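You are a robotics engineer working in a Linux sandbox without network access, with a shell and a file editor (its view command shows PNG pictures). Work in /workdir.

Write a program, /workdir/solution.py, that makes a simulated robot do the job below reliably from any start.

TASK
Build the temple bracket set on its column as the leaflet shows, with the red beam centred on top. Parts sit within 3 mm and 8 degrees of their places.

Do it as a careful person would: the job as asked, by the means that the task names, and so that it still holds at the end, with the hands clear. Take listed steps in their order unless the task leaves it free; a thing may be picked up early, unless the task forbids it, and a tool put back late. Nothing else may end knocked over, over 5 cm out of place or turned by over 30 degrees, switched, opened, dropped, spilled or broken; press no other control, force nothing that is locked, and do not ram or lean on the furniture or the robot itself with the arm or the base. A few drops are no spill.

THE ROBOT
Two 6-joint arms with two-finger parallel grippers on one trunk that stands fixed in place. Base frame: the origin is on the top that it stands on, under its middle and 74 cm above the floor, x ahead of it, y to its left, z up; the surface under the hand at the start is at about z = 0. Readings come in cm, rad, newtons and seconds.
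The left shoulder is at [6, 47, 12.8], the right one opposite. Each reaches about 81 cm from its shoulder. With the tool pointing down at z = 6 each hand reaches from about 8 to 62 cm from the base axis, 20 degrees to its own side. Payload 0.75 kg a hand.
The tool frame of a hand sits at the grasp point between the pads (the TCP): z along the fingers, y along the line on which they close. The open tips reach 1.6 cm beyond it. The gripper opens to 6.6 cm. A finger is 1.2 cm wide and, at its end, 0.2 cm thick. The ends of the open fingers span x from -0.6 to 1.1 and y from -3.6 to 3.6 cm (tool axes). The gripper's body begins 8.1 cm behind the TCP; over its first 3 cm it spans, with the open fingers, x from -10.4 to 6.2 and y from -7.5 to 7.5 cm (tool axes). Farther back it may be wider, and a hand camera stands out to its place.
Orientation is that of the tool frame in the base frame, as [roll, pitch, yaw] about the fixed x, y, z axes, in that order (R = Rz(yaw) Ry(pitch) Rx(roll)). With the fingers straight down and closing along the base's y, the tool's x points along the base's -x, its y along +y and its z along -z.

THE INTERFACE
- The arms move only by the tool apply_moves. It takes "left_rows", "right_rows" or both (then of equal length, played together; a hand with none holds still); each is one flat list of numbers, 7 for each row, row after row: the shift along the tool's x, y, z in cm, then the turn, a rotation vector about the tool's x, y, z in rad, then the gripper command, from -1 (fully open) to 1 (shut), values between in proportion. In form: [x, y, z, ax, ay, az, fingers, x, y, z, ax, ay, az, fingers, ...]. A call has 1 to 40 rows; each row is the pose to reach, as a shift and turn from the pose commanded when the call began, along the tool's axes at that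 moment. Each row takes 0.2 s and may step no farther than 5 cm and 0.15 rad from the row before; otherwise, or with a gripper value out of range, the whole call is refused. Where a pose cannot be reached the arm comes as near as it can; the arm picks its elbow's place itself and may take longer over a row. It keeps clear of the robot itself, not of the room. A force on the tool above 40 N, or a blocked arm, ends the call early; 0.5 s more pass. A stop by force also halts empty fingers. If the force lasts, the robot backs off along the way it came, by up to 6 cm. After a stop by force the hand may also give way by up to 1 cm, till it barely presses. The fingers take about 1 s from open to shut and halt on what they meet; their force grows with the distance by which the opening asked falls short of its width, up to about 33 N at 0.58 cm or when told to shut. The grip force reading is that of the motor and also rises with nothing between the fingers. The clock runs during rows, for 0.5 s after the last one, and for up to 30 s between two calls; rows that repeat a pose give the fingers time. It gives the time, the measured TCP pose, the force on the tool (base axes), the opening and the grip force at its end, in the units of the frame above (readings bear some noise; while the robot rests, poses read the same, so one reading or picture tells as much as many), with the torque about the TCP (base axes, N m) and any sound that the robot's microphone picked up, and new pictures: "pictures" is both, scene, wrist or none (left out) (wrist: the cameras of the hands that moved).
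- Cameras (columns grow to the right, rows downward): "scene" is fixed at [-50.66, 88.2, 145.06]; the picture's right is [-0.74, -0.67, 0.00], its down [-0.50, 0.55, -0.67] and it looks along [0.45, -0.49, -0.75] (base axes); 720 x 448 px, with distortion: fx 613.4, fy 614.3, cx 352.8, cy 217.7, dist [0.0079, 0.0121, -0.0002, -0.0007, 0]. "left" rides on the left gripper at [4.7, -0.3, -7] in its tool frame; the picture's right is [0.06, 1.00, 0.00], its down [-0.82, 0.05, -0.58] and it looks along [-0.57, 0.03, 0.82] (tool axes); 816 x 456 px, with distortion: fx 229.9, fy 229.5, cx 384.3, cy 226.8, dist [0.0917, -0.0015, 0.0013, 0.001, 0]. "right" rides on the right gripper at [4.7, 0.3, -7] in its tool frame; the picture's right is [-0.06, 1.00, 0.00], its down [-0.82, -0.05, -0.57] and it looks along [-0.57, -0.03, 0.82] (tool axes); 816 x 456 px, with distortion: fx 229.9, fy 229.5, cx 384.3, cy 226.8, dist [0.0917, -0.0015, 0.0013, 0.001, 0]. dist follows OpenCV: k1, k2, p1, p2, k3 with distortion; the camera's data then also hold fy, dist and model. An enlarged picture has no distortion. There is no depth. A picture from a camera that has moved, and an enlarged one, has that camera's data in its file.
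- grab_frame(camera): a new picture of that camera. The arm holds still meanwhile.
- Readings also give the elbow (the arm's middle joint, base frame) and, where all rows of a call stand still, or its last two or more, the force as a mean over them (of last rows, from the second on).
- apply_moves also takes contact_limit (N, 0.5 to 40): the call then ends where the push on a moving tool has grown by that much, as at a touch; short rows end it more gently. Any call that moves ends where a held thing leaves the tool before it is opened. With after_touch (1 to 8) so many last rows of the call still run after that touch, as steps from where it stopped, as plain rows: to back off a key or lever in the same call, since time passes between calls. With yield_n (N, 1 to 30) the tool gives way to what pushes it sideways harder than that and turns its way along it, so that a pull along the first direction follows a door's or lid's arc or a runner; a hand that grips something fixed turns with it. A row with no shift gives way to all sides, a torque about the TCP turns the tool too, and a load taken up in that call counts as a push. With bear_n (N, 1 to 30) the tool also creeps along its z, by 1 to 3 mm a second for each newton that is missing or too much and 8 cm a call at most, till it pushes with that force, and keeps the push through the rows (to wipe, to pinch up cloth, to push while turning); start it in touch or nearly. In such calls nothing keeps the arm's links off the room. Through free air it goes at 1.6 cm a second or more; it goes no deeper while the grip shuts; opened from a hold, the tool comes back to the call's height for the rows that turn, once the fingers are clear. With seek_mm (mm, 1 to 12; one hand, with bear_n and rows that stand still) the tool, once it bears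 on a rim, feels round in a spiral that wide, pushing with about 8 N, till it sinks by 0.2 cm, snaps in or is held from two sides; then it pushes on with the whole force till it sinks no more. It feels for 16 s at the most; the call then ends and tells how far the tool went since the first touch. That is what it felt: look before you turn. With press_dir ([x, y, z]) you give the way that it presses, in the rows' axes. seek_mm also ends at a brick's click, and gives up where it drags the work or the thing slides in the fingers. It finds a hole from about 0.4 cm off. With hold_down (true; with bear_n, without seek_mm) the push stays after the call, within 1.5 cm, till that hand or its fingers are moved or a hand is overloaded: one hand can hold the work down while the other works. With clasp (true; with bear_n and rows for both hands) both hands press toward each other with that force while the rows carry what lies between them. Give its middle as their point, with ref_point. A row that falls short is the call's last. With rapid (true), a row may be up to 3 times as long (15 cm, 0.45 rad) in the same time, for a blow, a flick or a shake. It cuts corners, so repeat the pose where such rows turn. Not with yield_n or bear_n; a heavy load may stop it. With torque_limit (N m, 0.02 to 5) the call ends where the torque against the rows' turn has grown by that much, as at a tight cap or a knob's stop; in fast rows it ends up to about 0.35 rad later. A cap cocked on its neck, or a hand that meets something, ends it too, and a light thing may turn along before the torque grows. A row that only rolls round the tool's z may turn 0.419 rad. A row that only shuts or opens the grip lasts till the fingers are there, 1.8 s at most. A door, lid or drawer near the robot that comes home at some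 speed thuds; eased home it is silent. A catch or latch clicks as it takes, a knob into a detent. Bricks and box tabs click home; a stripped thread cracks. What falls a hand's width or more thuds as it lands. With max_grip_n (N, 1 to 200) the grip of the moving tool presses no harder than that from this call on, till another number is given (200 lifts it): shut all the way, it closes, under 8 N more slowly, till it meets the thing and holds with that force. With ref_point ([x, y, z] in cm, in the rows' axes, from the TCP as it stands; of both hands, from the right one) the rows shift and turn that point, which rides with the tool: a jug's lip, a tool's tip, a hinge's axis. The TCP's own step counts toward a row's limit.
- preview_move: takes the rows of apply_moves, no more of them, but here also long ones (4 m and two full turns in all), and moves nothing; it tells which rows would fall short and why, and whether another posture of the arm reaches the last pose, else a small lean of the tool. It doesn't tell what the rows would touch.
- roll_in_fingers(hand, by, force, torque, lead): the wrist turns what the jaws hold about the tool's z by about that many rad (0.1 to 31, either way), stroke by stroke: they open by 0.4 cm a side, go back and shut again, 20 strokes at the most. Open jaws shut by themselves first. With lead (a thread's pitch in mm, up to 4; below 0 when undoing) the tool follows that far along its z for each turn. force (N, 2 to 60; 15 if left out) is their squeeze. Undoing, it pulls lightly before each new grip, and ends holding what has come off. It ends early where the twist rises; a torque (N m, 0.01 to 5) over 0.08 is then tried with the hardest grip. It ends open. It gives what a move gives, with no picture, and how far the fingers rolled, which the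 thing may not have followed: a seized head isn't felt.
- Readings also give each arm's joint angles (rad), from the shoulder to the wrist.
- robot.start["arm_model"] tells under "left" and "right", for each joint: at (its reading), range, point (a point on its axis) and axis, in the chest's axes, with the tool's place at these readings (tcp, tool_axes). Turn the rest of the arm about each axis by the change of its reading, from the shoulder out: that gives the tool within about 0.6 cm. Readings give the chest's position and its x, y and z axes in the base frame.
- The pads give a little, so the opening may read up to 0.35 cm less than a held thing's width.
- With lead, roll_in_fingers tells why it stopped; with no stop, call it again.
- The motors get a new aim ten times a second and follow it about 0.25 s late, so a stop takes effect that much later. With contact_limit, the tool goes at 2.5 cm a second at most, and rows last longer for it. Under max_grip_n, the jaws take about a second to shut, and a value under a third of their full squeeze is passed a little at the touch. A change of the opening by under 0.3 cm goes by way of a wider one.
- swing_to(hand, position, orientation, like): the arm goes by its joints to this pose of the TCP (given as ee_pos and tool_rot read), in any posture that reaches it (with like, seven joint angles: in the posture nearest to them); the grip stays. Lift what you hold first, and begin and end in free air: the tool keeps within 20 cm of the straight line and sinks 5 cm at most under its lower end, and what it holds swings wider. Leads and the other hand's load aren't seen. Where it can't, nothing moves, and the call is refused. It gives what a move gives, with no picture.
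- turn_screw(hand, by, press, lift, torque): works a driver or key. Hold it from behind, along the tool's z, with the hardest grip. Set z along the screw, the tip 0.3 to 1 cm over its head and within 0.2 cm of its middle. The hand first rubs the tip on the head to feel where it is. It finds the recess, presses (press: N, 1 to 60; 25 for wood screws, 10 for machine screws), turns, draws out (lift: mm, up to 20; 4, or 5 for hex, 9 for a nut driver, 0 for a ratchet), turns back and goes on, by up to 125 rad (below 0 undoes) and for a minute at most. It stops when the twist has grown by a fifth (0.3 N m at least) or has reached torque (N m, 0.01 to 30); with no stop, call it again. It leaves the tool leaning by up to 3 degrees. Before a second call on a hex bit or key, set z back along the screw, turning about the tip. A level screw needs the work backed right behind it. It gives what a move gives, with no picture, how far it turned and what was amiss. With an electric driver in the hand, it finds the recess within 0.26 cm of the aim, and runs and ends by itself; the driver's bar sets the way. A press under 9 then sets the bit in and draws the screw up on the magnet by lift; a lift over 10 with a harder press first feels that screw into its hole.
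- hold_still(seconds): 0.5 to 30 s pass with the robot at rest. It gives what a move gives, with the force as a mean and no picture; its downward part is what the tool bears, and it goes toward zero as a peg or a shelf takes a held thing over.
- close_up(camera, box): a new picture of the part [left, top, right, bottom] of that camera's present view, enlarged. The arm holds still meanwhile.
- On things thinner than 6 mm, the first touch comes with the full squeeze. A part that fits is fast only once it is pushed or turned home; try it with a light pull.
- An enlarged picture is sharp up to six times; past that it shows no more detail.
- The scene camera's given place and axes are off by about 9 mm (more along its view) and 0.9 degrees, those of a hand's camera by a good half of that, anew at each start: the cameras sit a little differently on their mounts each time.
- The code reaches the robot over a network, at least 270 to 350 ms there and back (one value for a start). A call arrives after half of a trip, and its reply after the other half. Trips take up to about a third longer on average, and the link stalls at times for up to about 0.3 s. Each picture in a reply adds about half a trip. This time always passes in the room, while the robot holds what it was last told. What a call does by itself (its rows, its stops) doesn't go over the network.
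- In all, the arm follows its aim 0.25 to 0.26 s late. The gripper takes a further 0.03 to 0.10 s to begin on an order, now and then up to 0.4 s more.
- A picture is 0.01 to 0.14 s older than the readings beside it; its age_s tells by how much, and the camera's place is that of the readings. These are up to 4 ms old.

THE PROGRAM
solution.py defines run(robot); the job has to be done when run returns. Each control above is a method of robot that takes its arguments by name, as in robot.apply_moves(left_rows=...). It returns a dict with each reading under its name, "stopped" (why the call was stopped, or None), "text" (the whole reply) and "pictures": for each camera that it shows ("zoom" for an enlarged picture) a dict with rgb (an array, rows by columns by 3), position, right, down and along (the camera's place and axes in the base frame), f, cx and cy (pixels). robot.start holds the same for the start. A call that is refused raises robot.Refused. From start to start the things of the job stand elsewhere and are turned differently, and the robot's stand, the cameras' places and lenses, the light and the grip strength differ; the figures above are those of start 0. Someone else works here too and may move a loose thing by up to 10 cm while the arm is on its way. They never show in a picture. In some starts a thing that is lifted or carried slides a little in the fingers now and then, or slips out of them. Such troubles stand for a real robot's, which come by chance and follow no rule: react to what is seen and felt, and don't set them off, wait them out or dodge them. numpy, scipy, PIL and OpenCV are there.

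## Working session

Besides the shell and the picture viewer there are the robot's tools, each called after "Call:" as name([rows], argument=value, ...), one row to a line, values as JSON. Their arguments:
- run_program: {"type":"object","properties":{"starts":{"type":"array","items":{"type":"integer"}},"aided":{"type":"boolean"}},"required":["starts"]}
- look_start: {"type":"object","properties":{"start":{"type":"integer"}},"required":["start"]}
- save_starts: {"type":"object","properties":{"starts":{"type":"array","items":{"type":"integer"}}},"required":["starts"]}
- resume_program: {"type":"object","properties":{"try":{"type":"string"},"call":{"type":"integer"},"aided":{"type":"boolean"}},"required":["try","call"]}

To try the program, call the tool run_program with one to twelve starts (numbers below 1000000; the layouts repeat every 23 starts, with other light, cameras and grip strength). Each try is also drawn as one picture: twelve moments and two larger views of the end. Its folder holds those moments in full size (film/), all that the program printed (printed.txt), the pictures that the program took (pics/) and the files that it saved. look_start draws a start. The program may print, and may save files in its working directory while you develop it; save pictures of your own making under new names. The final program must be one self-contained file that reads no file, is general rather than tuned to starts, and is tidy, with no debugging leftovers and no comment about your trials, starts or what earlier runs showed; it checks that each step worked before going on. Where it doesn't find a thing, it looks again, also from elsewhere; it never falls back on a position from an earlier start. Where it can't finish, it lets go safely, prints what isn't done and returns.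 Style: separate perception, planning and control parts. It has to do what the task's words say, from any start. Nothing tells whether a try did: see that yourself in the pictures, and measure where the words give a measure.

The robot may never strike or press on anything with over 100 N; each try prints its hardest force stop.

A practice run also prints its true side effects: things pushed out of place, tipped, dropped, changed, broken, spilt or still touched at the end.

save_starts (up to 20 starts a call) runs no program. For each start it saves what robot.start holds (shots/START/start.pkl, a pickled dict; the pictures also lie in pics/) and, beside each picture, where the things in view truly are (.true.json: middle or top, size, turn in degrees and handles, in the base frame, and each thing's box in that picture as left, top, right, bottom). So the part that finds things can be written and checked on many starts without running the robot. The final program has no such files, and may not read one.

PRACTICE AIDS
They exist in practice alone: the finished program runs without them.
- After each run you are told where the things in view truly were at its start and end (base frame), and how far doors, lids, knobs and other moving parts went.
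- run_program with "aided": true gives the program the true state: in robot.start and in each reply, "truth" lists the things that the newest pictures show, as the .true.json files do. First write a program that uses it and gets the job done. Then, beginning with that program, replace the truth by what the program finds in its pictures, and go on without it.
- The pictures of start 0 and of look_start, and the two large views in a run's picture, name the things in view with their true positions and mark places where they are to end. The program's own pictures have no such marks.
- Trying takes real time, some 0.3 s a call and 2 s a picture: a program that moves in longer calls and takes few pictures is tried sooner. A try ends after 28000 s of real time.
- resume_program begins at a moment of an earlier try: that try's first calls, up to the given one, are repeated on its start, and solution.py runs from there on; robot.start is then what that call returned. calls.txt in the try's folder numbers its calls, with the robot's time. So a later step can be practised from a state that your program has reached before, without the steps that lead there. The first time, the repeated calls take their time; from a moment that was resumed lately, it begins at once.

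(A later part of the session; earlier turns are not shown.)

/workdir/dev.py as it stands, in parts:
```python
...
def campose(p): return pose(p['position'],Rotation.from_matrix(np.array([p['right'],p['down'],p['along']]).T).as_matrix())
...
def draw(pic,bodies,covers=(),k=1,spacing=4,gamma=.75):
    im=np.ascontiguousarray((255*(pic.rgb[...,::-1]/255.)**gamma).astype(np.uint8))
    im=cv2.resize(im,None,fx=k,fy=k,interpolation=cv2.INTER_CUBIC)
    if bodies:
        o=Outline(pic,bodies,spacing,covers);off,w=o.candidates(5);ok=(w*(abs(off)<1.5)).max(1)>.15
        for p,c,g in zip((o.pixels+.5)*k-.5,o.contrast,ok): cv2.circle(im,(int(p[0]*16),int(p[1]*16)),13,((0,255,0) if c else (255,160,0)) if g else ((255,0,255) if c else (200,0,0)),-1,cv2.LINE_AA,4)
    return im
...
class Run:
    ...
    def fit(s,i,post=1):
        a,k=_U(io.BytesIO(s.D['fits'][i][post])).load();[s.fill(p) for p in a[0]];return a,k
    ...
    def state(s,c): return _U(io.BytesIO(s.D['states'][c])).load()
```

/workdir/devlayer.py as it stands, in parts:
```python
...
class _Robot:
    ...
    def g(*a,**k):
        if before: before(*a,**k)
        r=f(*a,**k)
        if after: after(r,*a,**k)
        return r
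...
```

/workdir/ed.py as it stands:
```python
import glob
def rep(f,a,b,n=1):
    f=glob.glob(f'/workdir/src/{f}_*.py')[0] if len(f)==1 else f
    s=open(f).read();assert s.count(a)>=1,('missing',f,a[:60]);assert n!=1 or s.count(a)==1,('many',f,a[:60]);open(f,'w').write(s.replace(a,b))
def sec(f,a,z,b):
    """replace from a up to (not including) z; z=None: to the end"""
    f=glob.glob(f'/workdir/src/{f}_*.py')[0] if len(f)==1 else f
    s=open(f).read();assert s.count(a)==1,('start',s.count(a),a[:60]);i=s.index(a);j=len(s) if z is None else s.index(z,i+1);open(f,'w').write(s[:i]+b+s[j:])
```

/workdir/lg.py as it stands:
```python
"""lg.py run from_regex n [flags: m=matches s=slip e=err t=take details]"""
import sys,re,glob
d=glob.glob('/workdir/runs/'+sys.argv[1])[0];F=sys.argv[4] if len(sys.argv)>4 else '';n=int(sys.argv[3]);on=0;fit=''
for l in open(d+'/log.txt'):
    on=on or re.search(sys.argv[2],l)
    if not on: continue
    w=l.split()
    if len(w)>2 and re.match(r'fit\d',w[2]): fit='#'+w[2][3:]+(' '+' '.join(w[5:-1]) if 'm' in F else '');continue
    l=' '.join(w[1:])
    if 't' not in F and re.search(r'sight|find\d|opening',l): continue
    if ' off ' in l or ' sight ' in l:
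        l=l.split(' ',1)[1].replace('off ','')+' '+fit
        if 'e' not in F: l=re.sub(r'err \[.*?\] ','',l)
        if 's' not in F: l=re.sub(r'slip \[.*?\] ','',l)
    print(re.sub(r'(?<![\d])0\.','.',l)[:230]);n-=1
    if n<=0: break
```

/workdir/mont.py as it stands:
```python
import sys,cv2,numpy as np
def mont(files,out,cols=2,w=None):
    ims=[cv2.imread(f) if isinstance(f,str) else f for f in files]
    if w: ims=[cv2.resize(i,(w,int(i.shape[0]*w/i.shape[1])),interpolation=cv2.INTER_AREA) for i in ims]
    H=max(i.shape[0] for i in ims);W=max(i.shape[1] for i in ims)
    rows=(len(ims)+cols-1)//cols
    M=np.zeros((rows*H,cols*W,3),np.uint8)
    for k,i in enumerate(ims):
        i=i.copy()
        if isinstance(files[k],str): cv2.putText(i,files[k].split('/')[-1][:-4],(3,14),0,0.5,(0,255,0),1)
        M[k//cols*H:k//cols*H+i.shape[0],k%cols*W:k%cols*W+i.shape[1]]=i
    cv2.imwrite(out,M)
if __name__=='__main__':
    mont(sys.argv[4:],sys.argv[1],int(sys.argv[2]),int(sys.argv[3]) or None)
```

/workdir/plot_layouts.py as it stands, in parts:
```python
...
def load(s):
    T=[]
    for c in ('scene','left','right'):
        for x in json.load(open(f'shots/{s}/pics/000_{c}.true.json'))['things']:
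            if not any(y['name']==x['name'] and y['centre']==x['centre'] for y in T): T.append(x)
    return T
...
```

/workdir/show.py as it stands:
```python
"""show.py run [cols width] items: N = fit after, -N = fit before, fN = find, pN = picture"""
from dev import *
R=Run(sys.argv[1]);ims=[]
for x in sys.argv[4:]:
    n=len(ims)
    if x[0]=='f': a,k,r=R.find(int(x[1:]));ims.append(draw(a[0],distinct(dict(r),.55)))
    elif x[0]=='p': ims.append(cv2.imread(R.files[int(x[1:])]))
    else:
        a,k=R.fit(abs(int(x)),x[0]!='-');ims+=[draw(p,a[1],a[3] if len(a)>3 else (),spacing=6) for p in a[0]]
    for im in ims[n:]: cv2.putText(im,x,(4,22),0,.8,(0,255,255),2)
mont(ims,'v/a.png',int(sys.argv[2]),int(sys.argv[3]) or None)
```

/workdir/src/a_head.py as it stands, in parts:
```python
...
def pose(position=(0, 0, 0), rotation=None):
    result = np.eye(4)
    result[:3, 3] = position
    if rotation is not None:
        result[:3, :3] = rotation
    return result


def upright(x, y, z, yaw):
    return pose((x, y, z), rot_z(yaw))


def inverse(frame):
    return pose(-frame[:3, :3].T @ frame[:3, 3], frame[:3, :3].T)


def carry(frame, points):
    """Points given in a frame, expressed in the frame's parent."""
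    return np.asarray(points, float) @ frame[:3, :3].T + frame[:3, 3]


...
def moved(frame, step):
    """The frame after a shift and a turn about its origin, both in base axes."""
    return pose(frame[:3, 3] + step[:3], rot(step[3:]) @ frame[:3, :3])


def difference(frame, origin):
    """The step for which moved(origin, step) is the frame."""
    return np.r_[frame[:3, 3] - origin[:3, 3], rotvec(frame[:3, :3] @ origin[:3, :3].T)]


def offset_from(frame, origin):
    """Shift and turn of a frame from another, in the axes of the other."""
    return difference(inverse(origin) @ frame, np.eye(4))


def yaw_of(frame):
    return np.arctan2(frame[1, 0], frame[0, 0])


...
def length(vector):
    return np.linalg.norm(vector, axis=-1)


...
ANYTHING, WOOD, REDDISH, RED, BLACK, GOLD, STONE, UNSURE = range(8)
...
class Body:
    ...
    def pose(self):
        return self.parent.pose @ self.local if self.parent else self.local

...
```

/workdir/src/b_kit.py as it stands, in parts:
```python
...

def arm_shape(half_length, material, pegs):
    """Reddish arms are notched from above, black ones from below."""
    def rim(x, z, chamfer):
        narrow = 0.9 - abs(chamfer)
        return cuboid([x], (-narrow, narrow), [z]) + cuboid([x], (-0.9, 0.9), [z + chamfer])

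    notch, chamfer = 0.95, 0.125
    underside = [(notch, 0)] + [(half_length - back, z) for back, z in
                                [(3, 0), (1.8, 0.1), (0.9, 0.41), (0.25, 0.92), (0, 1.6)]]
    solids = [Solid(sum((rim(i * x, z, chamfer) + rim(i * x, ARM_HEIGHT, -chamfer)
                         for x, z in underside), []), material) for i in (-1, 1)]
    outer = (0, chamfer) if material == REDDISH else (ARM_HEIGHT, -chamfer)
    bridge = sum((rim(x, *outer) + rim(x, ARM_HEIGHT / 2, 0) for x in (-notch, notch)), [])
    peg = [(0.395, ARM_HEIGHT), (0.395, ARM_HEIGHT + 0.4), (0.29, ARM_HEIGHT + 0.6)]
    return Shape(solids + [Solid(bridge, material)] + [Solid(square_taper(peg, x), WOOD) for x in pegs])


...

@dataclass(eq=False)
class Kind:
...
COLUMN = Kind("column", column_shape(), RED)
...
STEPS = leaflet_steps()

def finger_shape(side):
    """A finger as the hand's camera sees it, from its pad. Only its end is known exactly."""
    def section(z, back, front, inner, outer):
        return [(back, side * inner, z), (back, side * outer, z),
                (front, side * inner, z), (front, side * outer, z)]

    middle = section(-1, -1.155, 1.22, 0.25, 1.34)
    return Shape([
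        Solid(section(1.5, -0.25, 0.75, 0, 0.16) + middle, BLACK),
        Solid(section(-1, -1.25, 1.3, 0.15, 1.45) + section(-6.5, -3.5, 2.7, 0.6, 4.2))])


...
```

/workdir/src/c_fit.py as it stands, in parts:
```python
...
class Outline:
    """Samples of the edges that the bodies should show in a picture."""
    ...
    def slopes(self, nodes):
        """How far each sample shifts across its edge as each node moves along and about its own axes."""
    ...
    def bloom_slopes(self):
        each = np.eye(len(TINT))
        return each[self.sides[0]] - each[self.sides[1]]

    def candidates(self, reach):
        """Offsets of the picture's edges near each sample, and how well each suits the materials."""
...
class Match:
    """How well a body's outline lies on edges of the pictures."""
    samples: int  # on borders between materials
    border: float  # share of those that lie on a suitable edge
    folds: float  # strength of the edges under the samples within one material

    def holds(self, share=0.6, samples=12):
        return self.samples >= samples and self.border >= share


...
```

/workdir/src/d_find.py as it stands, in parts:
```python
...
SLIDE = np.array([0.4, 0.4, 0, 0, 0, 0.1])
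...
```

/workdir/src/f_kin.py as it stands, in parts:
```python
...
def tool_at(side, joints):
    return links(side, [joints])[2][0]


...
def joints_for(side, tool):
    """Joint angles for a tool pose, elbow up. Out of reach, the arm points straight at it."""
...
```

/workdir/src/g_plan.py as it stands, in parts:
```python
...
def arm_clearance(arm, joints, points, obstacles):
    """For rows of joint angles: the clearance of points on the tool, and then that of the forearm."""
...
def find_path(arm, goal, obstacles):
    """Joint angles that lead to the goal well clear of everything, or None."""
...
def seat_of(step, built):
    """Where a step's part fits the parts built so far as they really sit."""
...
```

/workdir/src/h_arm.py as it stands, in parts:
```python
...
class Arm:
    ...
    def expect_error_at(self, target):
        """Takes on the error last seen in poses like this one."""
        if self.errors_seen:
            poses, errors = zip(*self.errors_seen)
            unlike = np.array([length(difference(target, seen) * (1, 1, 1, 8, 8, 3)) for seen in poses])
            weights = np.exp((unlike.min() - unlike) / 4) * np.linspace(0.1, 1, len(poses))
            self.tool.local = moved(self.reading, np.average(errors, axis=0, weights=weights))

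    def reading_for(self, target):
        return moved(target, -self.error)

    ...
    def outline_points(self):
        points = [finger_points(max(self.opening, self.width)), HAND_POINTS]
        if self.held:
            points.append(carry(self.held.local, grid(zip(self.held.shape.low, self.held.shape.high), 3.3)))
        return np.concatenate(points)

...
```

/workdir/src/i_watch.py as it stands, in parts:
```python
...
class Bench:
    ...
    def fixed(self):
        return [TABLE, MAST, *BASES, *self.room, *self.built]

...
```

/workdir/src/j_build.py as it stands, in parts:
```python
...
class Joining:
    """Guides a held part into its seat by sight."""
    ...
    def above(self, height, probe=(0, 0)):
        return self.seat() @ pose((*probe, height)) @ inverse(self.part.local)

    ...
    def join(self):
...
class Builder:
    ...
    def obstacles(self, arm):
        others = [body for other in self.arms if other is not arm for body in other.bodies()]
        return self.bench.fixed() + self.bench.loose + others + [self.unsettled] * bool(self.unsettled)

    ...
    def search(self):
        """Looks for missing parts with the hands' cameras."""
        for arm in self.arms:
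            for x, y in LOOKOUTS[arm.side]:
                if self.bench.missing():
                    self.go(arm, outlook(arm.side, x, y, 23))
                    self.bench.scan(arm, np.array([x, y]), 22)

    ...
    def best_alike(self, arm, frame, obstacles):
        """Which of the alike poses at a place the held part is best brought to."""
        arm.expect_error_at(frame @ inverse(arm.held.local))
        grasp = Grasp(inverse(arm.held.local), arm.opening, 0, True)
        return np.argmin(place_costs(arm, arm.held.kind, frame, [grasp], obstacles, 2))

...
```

```bash
cd /workdir && python3 lg.py 011_start13 'INSERT 8 ' 32 s
```

```text
c254 INSERT 8 left
[.19 -.32 3.74|.8 -.5 -1.2] slip [.04 -.01 -.01|.0 -.1 .1] #108
[.08 .05 1.46|-.9 -.1 -.3] slip [.03 -.01 -.00|.1 -.1 .1] #109
[.02 .01 1.20|-1.1 -.0 -.0] slip [.03 -.01 -.01|.1 -.1 .1] #110
[.09 -.04 .53|-.7 .3 .2] slip [.04 -.00 -.01|.0 -.0 .1] #111
[-.07 .02 .09|-1.1 .5 .1] slip [.04 -.01 -.02|-.0 .0 .1] #112
[-.16 .01 .00|.5 .0 .3] #113
c268 INSPECT 8 True
c268 TAKE right lba [ 34.1 -13. -. ] cost .0 lean 0 roll 0 at [-2.5 . 1.7] spot None
c279 INSERT 9 right
[-.48 -.29 4.79|-.3 6.7 .2] slip [-.00 .01 .01|-.2 -.0 -.0] #119
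[.17 -.06 2.52|-.5 .2 -.4] slip [-.00 .01 .00|-.2 .0 -.0] #120
[-.10 .05 1.67|-.4 -.3 .1] slip [-.00 .01 .00|-.2 -.0 -.0] #121
[.13 -.02 1.70|-.3 -1.0 .0] slip [-.01 .01 -.00|-.2 -.1 -.0] #122
[.00 -.00 1.70|-.3 -.6 .1] slip [-.01 .01 -.00|-.2 -.2 -.0] #123
[-.18 -.02 1.16|-.3 -3.5 .0] slip [.10 .01 -.12|-.2 3.1 .0] #124
[-.45 -.09 .64|-1.2 -2.0 -.3] slip [.03 .06 .03|-.7 4.4 .3] #125
[-.12 -.02 .00|.0 -.8 .1] #126
c297 INSPECT 9 True
c297 TAKE right sb [ 27.1 -38.1 -. ] cost .0 lean -10 roll 0 at [. . 1.6] spot None
c307 INSERT 10 right
[.74 .03 4.85|1.1 3.2 -3.5] slip [.02 -.01 .06|.4 -.0 .3] #132
[.04 -.03 1.93|-.2 .5 .5] slip [.02 -.02 .05|.6 -.1 .3] #135
[-.20 -.07 1.65|-.2 -1.9 .8] slip [.08 -.00 -.01|-.1 2.9 .4] #138
[-.35 -.01 1.43|-.2 -3.1 -.1] slip [.10 .01 -.07|-.7 4.0 .6] #141
[-.36 .02 1.45|-.2 -3.2 -.4] slip [.10 .01 -.08|-.6 4.2 .5] #144
[-.30 -.03 1.51|-.3 -10.7 -.6] slip [.00 .00 -.01|-.0 .0 .0] #149
[-.10 -.29 1.53|-2.3 -4.8 .7] slip [.04 .00 -.08|-.1 2.8 -.1] #152
c321 SETBACK the small block and its seat do not show clearly
c321 INSERT 10 right
[.29 -.02 3.59|1.5 -.7 .3] slip [.22 -.02 .22|.8 3.7 -.3] #155
c323 SETBACK the small block and its seat do not show clearly
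```

```bash
cd /workdir && grep -E 'fit(11[0-3]|12[3-6]) ' runs/011_start13/log.txt | cut -c12-200; python3 show.py 011_start13 2 816 112 113 123 124 125 126
```

```text
  fit110 p 106 c 3:0.67 lb 26:0.77 sba 72:0.99 sb 95:0.87 sb 90:0.93 sb 12:1.00 lra 183:0.95 0.1s
  fit111 p 107 lb 47:0.87 sba 77:1.00 sb 97:0.87 sb 91:0.92 sb 10:0.90 lra 183:0.94 0.1s
  fit112 p 108 lb 49:0.80 sba 81:0.99 sb 101:0.83 sb 96:0.90 sb 4:1.00 sb 11:0.82 lra 184:0.91 0.1s
  fit113 p 109 c 11:0.64 lb 62:0.77 sra 10:1.00 sba 55:1.00 sb 64:0.83 sb 62:0.90 sb 4:1.00 sb 50:0.96 lra 132:0.94 0.1s
  fit123 p 117 c 79:0.80 lb 51:0.82 sb 2:1.00 sb 12:1.00 sb 50:0.92 sb 64:1.00 lra 236:0.99 lba 150:0.92 0.1s
  fit124 p 118 c 81:0.81 lb 54:0.89 sb 12:1.00 sb 60:0.95 sb 47:1.00 lra 212:0.92 lba 149:0.93 0.1s
  fit125 p 119 c 76:0.67 lb 57:0.44 sb 16:1.00 sb 71:0.83 sb 56:0.88 lra 197:0.96 lba 154:0.87 0.1s
  fit126 p 120 c 73:0.85 lb 53:0.77 sb 8:1.00 sb 47:1.00 sb 34:1.00 sb 55:0.98 lra 212:0.98 lba 124:0.85 0.1s
```

View /workdir/v/a.png

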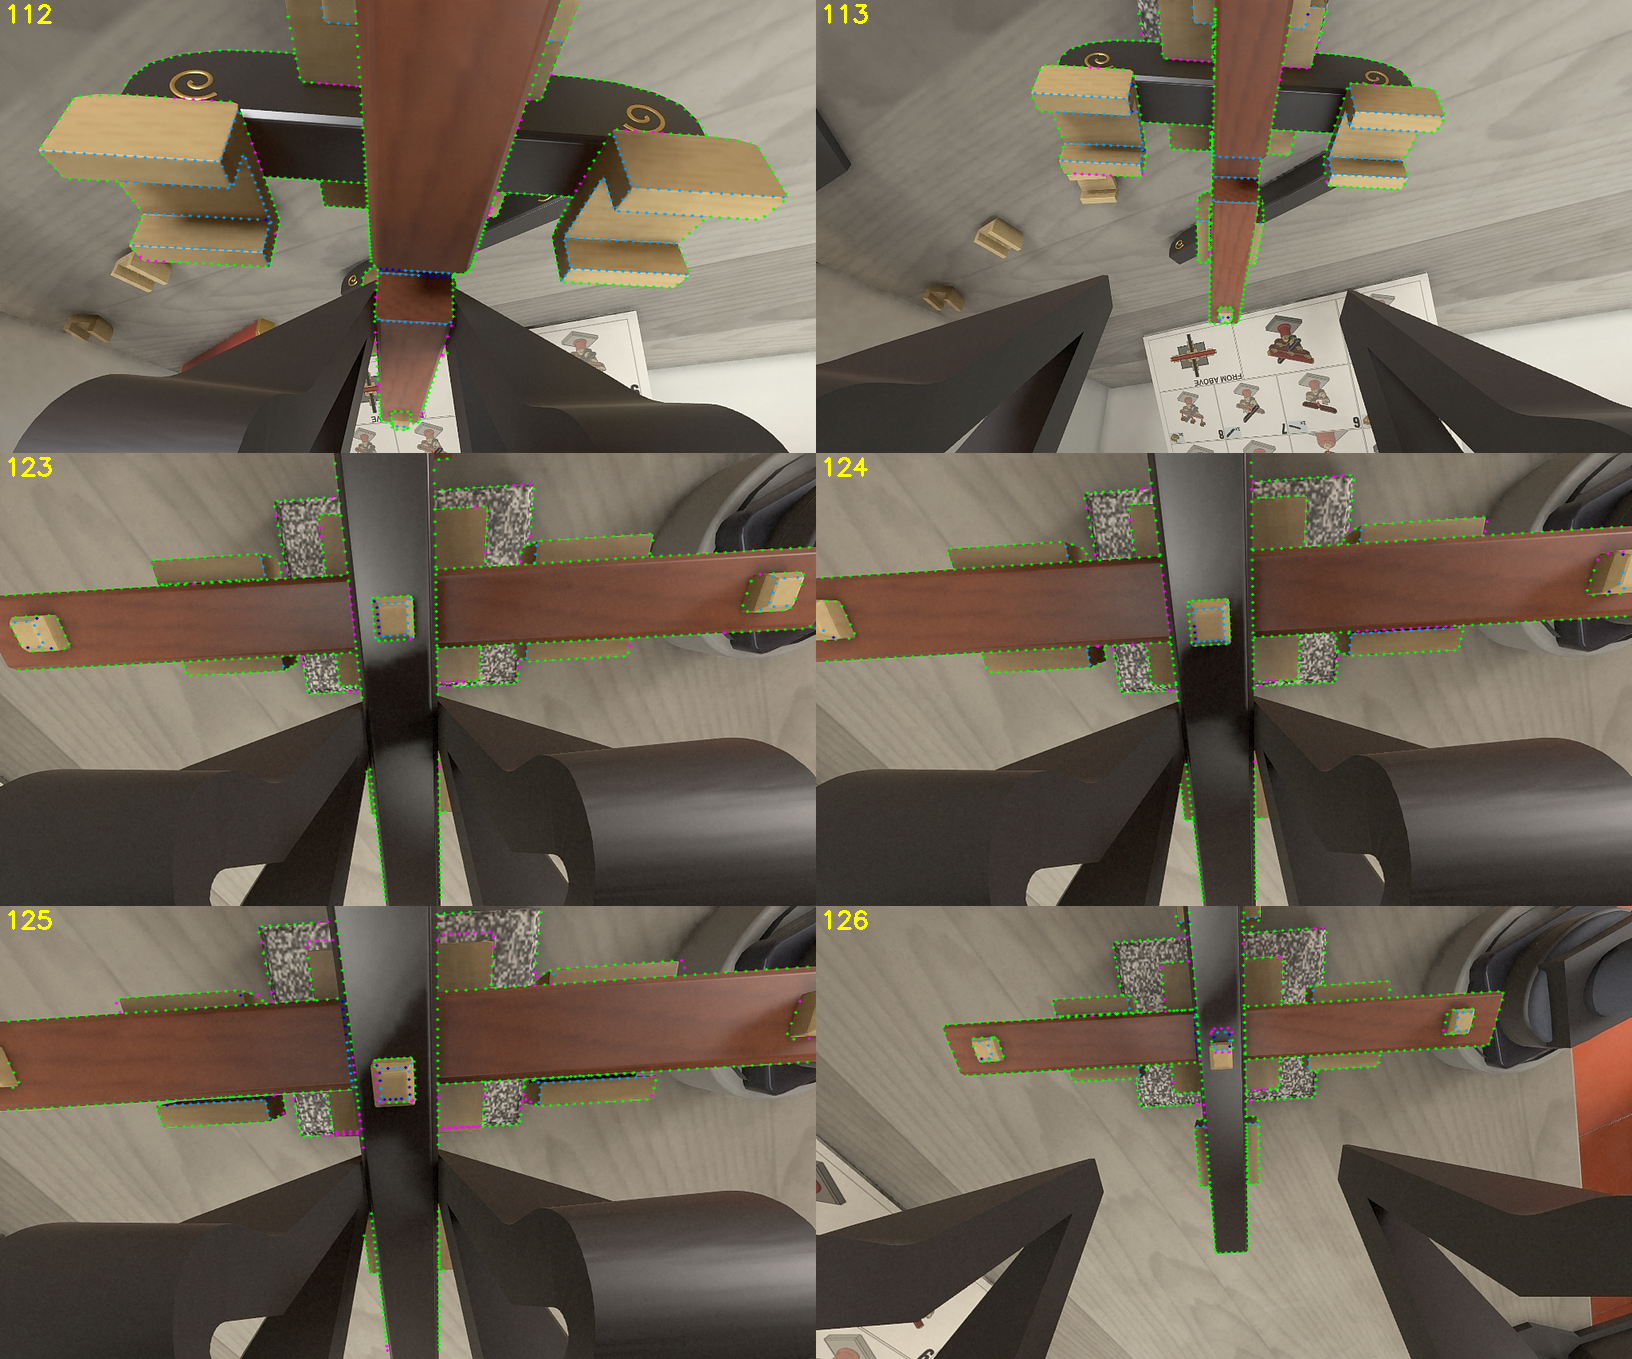

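```bash
cd /workdir && cat > t1.py <<'E'
from dev import *
R=Run('011_start2');print(sorted(R.D['states'])[-3:]);B=R.state(289);arm=B.arms[1];step=STEPS[10];bench=B.bench
j=Joining(bench,arm,step,B.best_alike(arm,seat_of(step,bench.built),bench.fixed()))
t=j.above(step.entry+4);arm.expect_error_at(t);goal=joints_for(arm.side,arm.reading_for(t));print(arm.joints,goal,arm.tool.pose[:3,3],t[:3,3])
obs=B.obstacles(arm);pts=arm.outline_points()
print(arm_clearance(arm,[arm.joints,goal],pts,obs).min(1))
for i in range(3): t0=time.time();print(find_path(arm,goal,obs) is not None,time.time()-t0)
for run in ('011_start2','011_start13'):
    M=[m for m in Run(run).D['moves'] if m['nudge']]
    e=np.array([(m['after']-(m['cmd']-m['lead']))*1000 for m in M]);w=np.array([m['way'] for m in M]);want=np.array([(m['cmd']-m['lead']-m['before'])*1000 for m in M])
    for k in range(6):
        f=lambda s:'%5.1f±%3.1f(%d)'%(e[s,k].mean(),e[s,k].std(),s.sum()) if s.any() else '-'
        print(run,k,'+',f(w[:,k]>0),'-',f(w[:,k]<0),'0',f(w[:,k]==0),'size %.0f'%np.abs(want[w[:,k]!=0,k]).mean())
E
python3 t1.py
```

```text
[263, 279, 289]
[ 0.73  0.62  1.2  -0.09  1.74  0.36] [ 0.62  0.13  1.43 -0.31  1.8  -0.96] [ 39.14 -18.75   8.23] [ 38.21 -30.8   23.5 ]
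[0.63 4.  ]
False 0.7138242721557617
False 0.692157506942749
False 0.6374385356903076
011_start2 0 +  -0.3±1.2(12) -   1.0±0.9(10) 0  -0.4±1.1(29) size 3
011_start2 1 +  -1.1±2.2(38) -   4.5±2.2(5) 0   0.3±1.1(8) size 12
011_start2 2 +  -0.2±4.0(8) - - 0   0.6±1.6(43) size 24
011_start2 3 +   3.6±6.6(2) -  -1.1±3.8(6) 0  -0.1±1.7(43) size 6
011_start2 4 +  -0.4±1.7(7) -  -0.2±3.6(25) 0  -0.8±1.7(19) size 11
011_start2 5 +  -0.0±3.2(17) -  -0.5±4.6(17) 0   0.8±2.6(17) size 6
011_start13 0 +  -1.6±2.1(15) -   2.6±2.2(4) 0   0.3±1.0(44) size 10
011_start13 1 +  -2.4±3.2(41) -   1.4±2.7(7) 0   1.5±1.5(15) size 12
011_start13 2 +   0.8±6.7(8) -  -2.1±0.0(1) 0   0.4±2.6(54) size 22
011_start13 3 +   1.2±4.3(16) -  -1.0±3.6(15) 0  -1.7±2.3(32) size 13
011_start13 4 +   0.8±3.4(15) -  -1.2±3.0(24) 0  -0.3±3.7(24) size 9
011_start13 5 +   0.4±3.0(24) -   0.0±4.5(24) 0  -0.2±2.7(15) size 10
```

```bash
cd /workdir && cat > bundle.py <<'E'
"""refine the kit's dimensions from many logged fits. bundle.py [write] runs..."""
import dev,re,sys
from dev import *
G=dev.__dict__
src=open('src/b_kit.py').read();head=src[:src.index('@dataclass')];tail=src[src.index('@dataclass'):src.index('def finger_shape')]
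names=[];vals=[]
def templ(text,scope=None):
    out=[];cur='top'
    for line in text.split('\n'):
        m=re.match(r'def (\w+)|([A-Z_]+) =',line)
        if m: cur=m.group(1) or m.group(2)
        if cur.startswith('SHORT_'): cur='SHORT'
        def sub(m):
            key=(cur,m.group(0))
            if key not in names: names.append(key);vals.append(float(m.group(0)))
            return '@%d@'%names.index(key)
        out.append(re.sub(r'\d+\.\d+',sub,line) if not line.startswith('#') and (scope is None or 'arm_shape(' in line) else line)
    return '\n'.join(out)
T=templ(head)+templ(tail,1);v0=np.array(vals)
def build(v):
    ns=dict(G);exec(re.sub(r'@(\d+)@',lambda m:repr(float(v[int(m.group(1))])),T),ns);return ns
data=[];cams=[]
for name in [a for a in sys.argv[1:] if a!='write']:
  for d in sorted(glob.glob('runs/'+name)):
    R=Run(d[5:]);last={}
    for l in open(d+'/log.txt'):
        m=re.search(r'fit(\d+) p (\d+) (\D.*) [\d.]+s',l)
        if m:
            e=[(int(a),float(b)) for a,b in re.findall(r'(\d+):([\d.]+)',m.group(3))]
            last[int(m.group(2))]=(int(m.group(1)),all(b>.78 or n<25 for n,b in e) and ' x ' not in l)
    for i,ok in list(last.values())[::int(os.environ.get('SKIP',1))]:
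        if ok:
            a,k=R.fit(i);pic=a[0][0];pic.rgb=pic.rgb.astype(np.uint8);key=(d,pic.name)
            if pic.name=='scene': continue
            if key not in cams: cams.append(key)
            data.append((pic,a[1],a[3],cams.index(key)))
print(len(data),'pictures',len(v0),'params')
v=v0.copy();N=len(v);NC=3*len(cams)
for it in range(4):
    ns=build(v);pert=[build(v+1e-3*np.eye(N)[k]) for k in range(N)]
    dC={kind.name:np.stack([(p['KINDS'][i].shape.corners-kind.shape.corners)/1e-3 for p in pert],-1) for i,kind in enumerate(ns['KINDS'])}
    SH={k.name:k.shape for k in ns['KINDS']}
    H=np.zeros((N+NC,N+NC));g=np.zeros(N+NC);rs=[]
    for pic,bodies,covers,cam in data:
        u8=pic.rgb;pic.rgb=u8.astype(np.float32);tool=pic.camera.parent;free={tool:np.array([.1,.1,.1,.01,.01,.01])};loose={tool:np.ones(6)};dP={}
        stacked=bodies[0].kind is COLUMN and any(b.parent for b in bodies)
        for n,b in enumerate(bodies):
            b.shape=SH[b.kind.name];dP[b]=np.zeros((3,N))
            if b.parent is tool: b.expected=None;free[b]=np.array([.05,.05,.05,.01,.01,.01]);loose[b]=np.ones(6)
            elif b.parent is not None:
                rel=lambda s:(inverse(s['STEPS'][STEPS[n].base].place)@s['STEPS'][n].place)[:3,3]
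                z=rel(ns)[2];b.expected=upright(*b.local[:2,3],z,yaw_of(b.local));b.local=b.expected
                dP[b][2]=[(p['STEPS'][n].place[2,3]-ns['STEPS'][n].place[2,3])/1e-3 for p in pert]
                free[b]=np.array([.05,.05,.005,.002,.002,.02]);loose[b]=np.array([.2,.2,.005,.002,.002,.1])
            elif not stacked: free[b]=SLIDE/4;loose[b]=SLIDE
        fit([pic],bodies,free,covers)
        o=Outline(pic,bodies,4,covers);off,w=o.candidates(4);pic.rgb=u8
        if len(off)<20: continue
        odds=w*np.exp(-.5*(off/1.5)**2);k=odds.argmax(1);r=off[np.arange(len(k)),k];W=odds.max(1)/(odds.sum(1)+.15)/.5**2*.3
        W*=np.where((o.sides==STONE).any(0),.3,1)
        local=carry(inverse(pic.camera.pose),o.points);pull=np.c_[o.across,-(o.across*local[:,:2]).sum(1)/local[:,2]]@pic.camera.pose[:3,:3].T*pic.focal/local[:,2:]
        J=np.zeros((len(r),N+NC))
        for n,b in enumerate(bodies):
            s=o.owner==n
            if not s.any(): continue
            p=carry(inverse(b.pose),o.points[s]);A,Bq=b.shape.edges[:,0],b.shape.edges[:,1];D=Bq-A
            t=np.clip(((p[:,None]-A)*D).sum(-1)/(D*D).sum(-1),0,1);e=length(A+t[...,None]*D-p[:,None]).argmin(1);t=t[np.arange(len(e)),e][:,None,None]
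            ia=length(A[e][:,None]-b.shape.corners).argmin(1);ib=length(Bq[e][:,None]-b.shape.corners).argmin(1);d=dC[b.kind.name]
            J[s,:N]=np.einsum('si,sik->sk',pull[s]@b.pose[:3,:3],(1-t)*d[ia]+t*d[ib])+pull[s]@dP[b]
        J[:,N+3*cam:N+3*cam+3]=np.c_[(o.across*(o.pixels-pic.centre)).sum(1)/100,o.across]
        S=np.c_[o.slopes(list(loose)),o.bloom_slopes()];P=np.diag((np.concatenate([*loose.values(),np.full(8,.3)])+1e-5)**-2.)
        K=np.linalg.inv(S.T@(S*W[:,None])+P);X=J.T@(S*W[:,None])
        H+=J.T@(J*W[:,None])-X@K@X.T;g+=J.T@(W*r)-X@K@(S.T@(W*r));rs.append((np.sqrt(W@r**2/W.sum()),W.mean()))
    Hn=H[:N,:N]+np.eye(N)/.02**2;step=np.linalg.solve(Hn,g[:N]);v=v+1.5*step;print(it,np.mean(rs,0).round(4).tolist(),flush=True)
sd=np.sqrt(np.diag(np.linalg.inv(Hn)))
cur=None
for (f,s),x,e in zip(names,v,sd):
    print(('\n'+f+': ' if f!=cur else '')+'%s>%.3f%s '%(s,x,'?' if e>.008 else ''),end='');cur=f
full=np.linalg.solve(H+np.diag(np.r_[np.full(N,.02**-2),np.full(NC,1e-2)]),g);print('\nlens (f %, cx, cy px)',full[N:].reshape(-1,3).round(2).tolist())
if 'write' in sys.argv:
    open('src/b_kit.py','w').write(re.sub(r'@(\d+)@',lambda m:repr(round(float(v[int(m.group(1))]),2)),T)+src[src.index('def finger_shape'):])
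E
time python3 bundle.py 011_start2 011_start13 010_start2
```

```text
245 pictures 59 params
0 [0.5926, 0.8393]
1 [0.571, 0.8417]
2 [0.557, 0.8435]
3 [0.5565, 0.8435]

COLUMN_TOP: 7.8>7.782? 
LARGE_FLOOR: 2.0>1.998? 
SMALL_FLOOR: 1.3>1.203 
ARM_HEIGHT: 2.6>2.743 
INNER_PEG: 5.33>5.325 
OUTER_PEG: 9.05>8.996? 
FOOT: 7.0>7.072 5.2>5.249 1.8>1.732? 
column_shape: 2.95>2.863? 3.2>3.220 2.4>2.622? 3.0>2.962? 2.75>2.776? 2.42>2.440 2.7>2.700? 7.0>6.927? 2.11>2.131 0.8>0.796 8.71>8.684? 0.68>0.715 9.0>9.057? 
large_block_shape: 0.96>0.969 2.85>2.874 3.5>3.526? 2.1>2.105? 2.5>2.537 0.63>0.608? 1.37>1.366? 
small_block_shape: 1.55>1.559 0.96>0.971 2.3>2.224 1.16>1.249 0.76>0.658 
arm_shape: 0.9>0.904 0.95>0.951 0.125>0.162 1.8>1.793? 0.1>0.149? 0.41>0.410? 0.25>0.256? 0.92>0.892? 1.6>1.455? 0.395>0.398 0.4>0.392 0.29>0.278 0.6>0.610 
beam_shape: 0.77>0.769? 0.895>0.908? 0.12>0.108? 1.75>1.723? 0.64>0.642? 2.22>2.221? 0.28>0.275? 2.41>2.423? 11.33>11.309? 
SHORT: 6.8>6.791 
LONG_REDDISH: 10.6>10.556? 
LONG_BLACK: 10.0>9.976? 
lens (f %, cx, cy px) [[0.04, -0.25, -0.11], [-0.08, -5.31, 0.3], [-0.32, -0.38, -0.2], [0.2, -0.24, -2.28], [-0.03, -0.99, 1.97], [0.94, 4.32, 5.63]]
real	0m54.501s
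user	1m36.949s
sys	0m1.532s
```

```bash
cd /workdir && python3 - <<'E'
from plot_layouts import load
seen=set()
for s in (0,2,5,13):
  for t in load(s):
    k=(t['name'],tuple(t['size']),t['centre'][2])
    if k not in seen: seen.add(k);print(s,k)
E
python3 - <<'E'
from dev import *
R=Run('011_start13');a,k=R.fit(112);im=draw(a[0][0],a[1],a[3],k=3,spacing=5)
R=Run('011_start2');a,k=R.fit(19);im2=draw(a[0][0],a[1],a[3],k=3,spacing=5)
mont([im[100:900,60:1160],im2[0:800,600:1700]],'v/a.png',2,900)
E
```

```text
0 ('stone-footed column', (14.0, 10.4, 9.0), 4.5)
0 ('large bearing block', (5.7, 5.7, 3.5), 1.8)
0 ('short reddish arm', (13.6, 1.8, 3.2), 1.6)
0 ('short black arm', (13.6, 1.8, 3.2), 1.6)
0 ('long reddish arm', (21.2, 1.8, 3.2), 1.6)
0 ('long black arm', (20.0, 1.8, 3.2), 1.6)
0 ('small bearing block', (3.1, 3.1, 2.3), 1.2)
0 ('eave beam', (24.0, 1.8, 2.4), 1.2)
0 ('leaflet', (42.0, 19.3, 26.5), 13.3)
0 ('leaf halo', (5.5, 0.7, 11.2), 6.6)
2 ('lattice panel', (7.9, 0.5, 11.8), 6.5)
2 ('arch panel', (7.9, 0.5, 11.8), 6.5)
5 ('plain panel', (7.9, 0.5, 11.8), 6.5)
```

View /workdir/v/a.png

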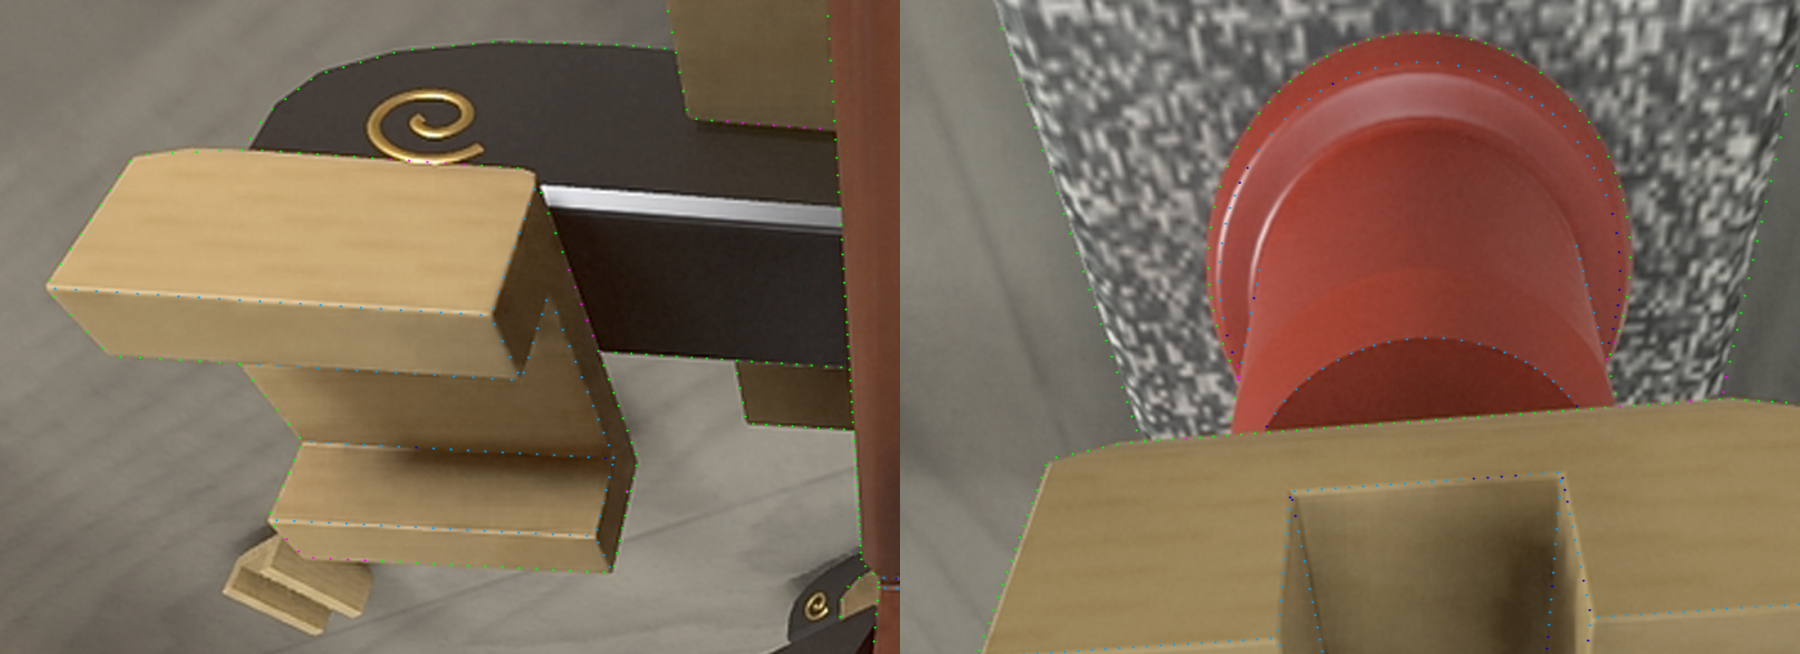

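```bash
cd /workdir && python3 - <<'E'
from ed import *
rep('bundle.py',"Hn=H[:N,:N]+np.eye(N)/.02**2;","Hn=H[:N,:N]+np.diag([1e9 if f in('COLUMN_TOP','LARGE_FLOOR','SMALL_FLOOR','ARM_HEIGHT','SHORT','LONG_REDDISH','LONG_BLACK') or s in('2.3','0.6','3.5','9.0') else .03**-2 for f,s in names]);")
rep('bundle.py',"range(4)","range(6)")
E
python3 bundle.py 011_start2 011_start13 010_start2
```

```text
245 pictures 59 params
0 [0.5926, 0.8393]
1 [0.5722, 0.841]
2 [0.5626, 0.8419]
3 [0.5618, 0.8422]
4 [0.5612, 0.8429]
5 [0.5618, 0.8426]

COLUMN_TOP: 7.8>7.800 
LARGE_FLOOR: 2.0>2.000 
SMALL_FLOOR: 1.3>1.300 
ARM_HEIGHT: 2.6>2.600 
INNER_PEG: 5.33>5.336 
OUTER_PEG: 9.05>9.035 
FOOT: 7.0>7.030 5.2>5.216 1.8>1.746? 
column_shape: 2.95>2.803? 3.2>3.201 2.4>2.640? 3.0>2.949? 2.75>2.817? 2.42>2.423 2.7>2.700? 7.0>6.916? 2.11>2.120 0.8>0.796 8.71>8.624? 0.68>0.710 9.0>9.000 
large_block_shape: 0.96>0.958 2.85>2.844 3.5>3.500 2.1>2.084? 2.5>2.509? 0.63>0.617? 1.37>1.369 
small_block_shape: 1.55>1.543 0.96>0.961 2.3>2.300 1.16>1.179 0.76>0.757 
arm_shape: 0.9>0.904 0.95>0.950 0.125>0.148 1.8>1.846? 0.1>0.068? 0.41>0.364? 0.25>0.301? 0.92>0.802? 1.6>1.395? 0.395>0.398 0.4>0.382 0.29>0.278 0.6>0.600 
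beam_shape: 0.77>0.767? 0.895>0.906? 0.12>0.106? 1.75>1.694? 0.64>0.640? 2.22>2.203? 0.28>0.253? 2.41>2.401? 11.33>11.313? 
SHORT: 6.8>6.800 
LONG_REDDISH: 10.6>10.600 
LONG_BLACK: 10.0>10.000 
lens (f %, cx, cy px) [[0.07, -0.26, 0.11], [0.52, -3.54, -2.6], [-0.34, -0.34, 0.09], [-0.19, -0.02, -1.84], [0.13, -0.94, 2.45], [2.01, 3.64, 5.65]]
```

```bash
cd /workdir && cat > t_nudge.py <<'E'
from dev import *
rows=[]
for name in sys.argv[1:]:
  for d in glob.glob('runs/'+name):
    M=Run(d[5:]).D['moves']
    for p,m in zip(M,M[1:]):
        if m['nudge'] and p['side']==m['side'] and m['c']-p['c']==2:
            rows.append([m['way'],p['way'],1e3*(m['cmd']-p['cmd']),1e3*(m['after']-m['before']),1e3*(m['cmd']-m['lead']-m['before']),1e3*(m['cmd']-m['after']-m['slack'])])
rows=np.array(rows);print(rows.shape)
im=np.full((600,1500,3),255,np.uint8)
for k in range(6):
    ox,oy=(k%3)*500+250,(k//3)*300+150
    cv2.line(im,(ox-240,oy),(ox+240,oy),(0,0,0));cv2.line(im,(ox,oy-145),(ox,oy+145),(0,0,0));cv2.line(im,(ox-145,oy+145),(ox+145,oy-145),(200,200,200))
    for t in range(-20,21,5): cv2.line(im,(ox+12*t,oy-3),(ox+12*t,oy+3),(0,0,0))
    for w,pw,dc,dq,want,lag in rows[:,:,k]:
        if abs(dc)<20 and abs(dq)<12: cv2.circle(im,(int(ox+12*dc),int(oy-12*dq)),3,((0,0,0) if pw==0 else (0,0,255)) if w==0 else (0,180,0) if w*pw>0 else (255,0,0) if pw==0 else (255,0,255),-1)
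cv2.imwrite('v/a.png',im)
E
python3 t_nudge.py '011*'
```

```text
(114, 6, 6)
```

View /workdir/v/a.png

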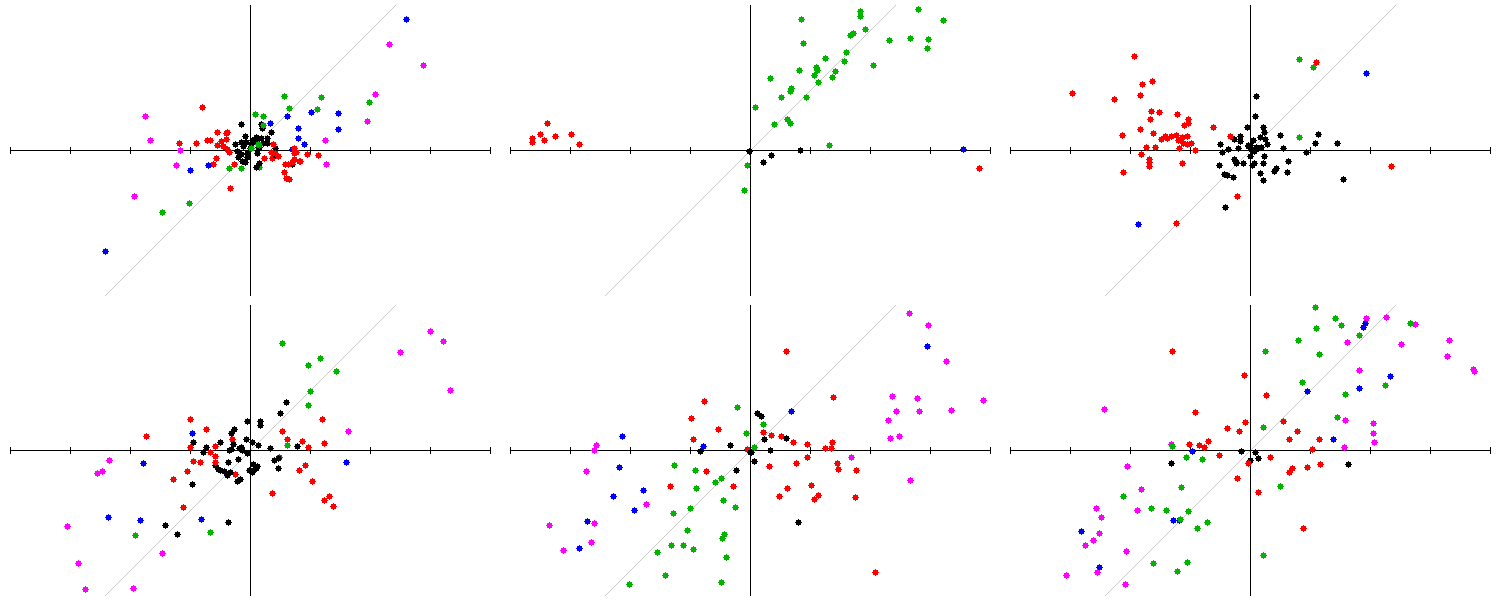

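```bash
cd /workdir && ls runs/011_start2 runs/00[4-8]*/ | tr '\n' ' ' | cut -c1-900; echo; sed -n 45,47p runs/011_start2/calls.txt | cut -c1-200; f=$(ls runs/011_start2/pics/*.json | sed -n 25p); cat $f | tr -d ' \n' | cut -c1-600; python3 - <<'E'
import pickle
s=pickle.load(open('/workdir/shots/2/start.pkl','rb'));print();print({k:v for k,v in s.items() if k.startswith('right')})
E
```

```text
runs/004_start6/: calls.txt data.pkl film film.png pics printed.txt solution.py  runs/004_start7/: calls.txt data.pkl film film.png pics printed.txt solution.py  runs/005_start7/: calls.txt data.pkl film film.png pics printed.txt solution.py  runs/006_start7/: calls.txt data.pkl film film.png pics printed.txt solution.py  runs/007_start0/: calls.txt data.pkl film film.png pics printed.txt solution.py  runs/007_start1/: calls.txt data.pkl film film.png pics printed.txt solution.py  runs/007_start12/: calls.txt data.pkl film film.png pics printed.txt solution.py  runs/007_start2/: calls.txt data.pkl film film.png pics printed.txt solution.py  runs/007_start4/: calls.txt data.pkl film film.png pics printed.txt solution.py  runs/007_start8/: calls.txt data.pkl film film.png pics printed.txt solution.py  runs/008_start13/: calls.txt data.pkl film film.png pics printed.txt solution.py  runs/00

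45 81.5 s close_up
46 83.1 s apply_moves
47 83.4 s close_up
{"position":[26.54,-28.17,7.84],"right":[-0.9845,-0.1692,0.0462],"down":[-0.0653,0.5981,0.7987],"along":[-0.1628,0.7834,-0.5998],"f":364.8,"cx":408.9,"cy":335.9,"age_s":0.032}

{'right_ee_pos': [30.55, -40.08, 27.02], 'right_tool_rot': [-3.138, -0.005, 3.138], 'right_contact_force': [0.3, 1.0, 0.4], 'right_moment': [0.01, 0.03, -0.02], 'right_opening': 6.6, 'right_grasp_force': 0.0, 'right_joint angles': [0.276, -0.332, 0.0, 1.773, -0.002, 1.707, 0.279], 'right_elbow': [1.99, -48.11, 43.1]}
```

```bash
cd /workdir && python3 - <<'E'
from dev import *
import re
R=Run('011_start2');cp={}
for l in open(R.dir+'/log.txt'):
    m=re.search(r'c(\d+) +fit\d+ p (\d+)',l)
    if m: cp[int(m.group(1))]=int(m.group(2))
rel=[];J=[]
for s in R.D['seen']:
    if s['side']=='right' and s['c'] in cp:
        C=campose(json.load(open(R.files[cp[s['c']]][:-3]+'json')));rel.append(inverse(tool_at('right',s['joints']))@C);J.append((s['c'],s['joints'],C))
d=np.array([offset_from(r,rel[0]) for r in rel]);print(d.std(0)*[10,10,10,1e3,1e3,1e3],d.mean(0)*[10,10,10,1e3,1e3,1e3])
D=pickle.load(open('runs/006_start7/data.pkl','rb'));print(type(D),len(D),str(D[3])[:600] if isinstance(D,list) else D.keys())
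E
```

```text
[0.8  0.78 0.62 1.25 1.3  1.28] [-0.21 -1.38 -1.37  0.94 -0.21  2.38]
<class 'dict'> 2 dict_keys(['log', 'pics'])
```

```bash
cd /workdir && python3 - <<'E'
from dev import *
import re
for run in ('011_start2','011_start13'):
  R=Run(run);cp={}
  for l in open(R.dir+'/log.txt'):
    m=re.search(r'c(\d+) +fit\d+ p (\d+)',l)
    if m: cp[int(m.group(1))]=int(m.group(2))
  J=[]
  for s in R.D['seen']:
    if s['side']=='right' and s['c'] in cp:
        C=campose(json.load(open(R.files[cp[s['c']]][:-3]+'json')));T=tool_at('right',s['joints']);J.append((s['c'],T,C,moved(T,s['err']),s['held']))
  M=inverse(J[20][2])@J[20][1];A=[];B=[];Cc=[]
  for p,q in zip(J,J[1:]):
    if q[0]-p[0]==2 and q[4] and length(difference(q[1],p[1])[:3])<1:
        t=difference(q[3],p[3]);a=difference(q[1],p[1]);b=difference(q[2]@M,p[2]@M);A.append(t-a);B.append(t-b);Cc.append(a-b)
  k=[10,10,10,1e3,1e3,1e3];f=lambda X:1.48*np.median(np.abs(X),0)*k/2**.5
  print(len(A),'true-reading',f(A),'true-cam',f(B),'reading-cam',f(Cc))
D=pickle.load(open('runs/006_start7/data.pkl','rb'))['log'];print(len(D),str(D[3])[:900])
E
```

```text
41 true-reading [0.11 0.13 0.22 1.09 0.89 0.68] true-cam [0.13 0.13 0.13 0.87 0.7  0.55] reading-cam [0.19 0.14 0.28 0.98 1.46 0.76]
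41 true-reading [0.22 0.15 0.29 1.4  1.34 0.78] true-cam [0.21 0.24 0.17 1.17 1.1  0.41] reading-cam [0.22 0.28 0.38 0.95 1.2  1.07]
48 {'side': 'left', 'tag': '', 'cmd': array([[-0.17,  0.98,  0.  , 20.7 ],
       [ 0.98,  0.17,  0.  ,  4.87],
       [ 0.  ,  0.  , -1.  ,  2.41],
       [ 0.  ,  0.  ,  0.  ,  1.  ]]), 'T': array([[-0.17,  0.98,  0.01, 20.98],
       [ 0.98,  0.17,  0.01,  4.89],
       [ 0.  ,  0.01, -1.  ,  2.6 ],
       [ 0.  ,  0.  ,  0.  ,  1.  ]]), 'r': {'stopped': None, 'text': "t: 11.5\nleft_ee_pos: [20.98, 4.89, 2.6]\nleft_tool_rot: [3.13, -0.004, 1.745]\nleft_contact_force: [-0.7, -1.4, 2.6]\nleft_moment: [0.14, 0.05, 0.02]\nleft_opening: 6.6\nleft_grasp_force: 0.1\nleft_joint angles: [1.234, 0.454, 0.0, 1.625, -0.014, 1.066, -0.155]\nleft_elbow: [12.11, 29.5, 37.1]\nright_ee_pos: [30.01, -11.12, 16.97]\nright_tool_rot: [-3.135, 0.892, -1.569]\nright_contact_force: [-1.6, -1.3, 0.9]\nright_moment: [-0.03, 0.02, 0.03]\nright_opening: 6.6\nright_grasp_force: 0.0\nright_joint angles: [0.705, -0.04
```

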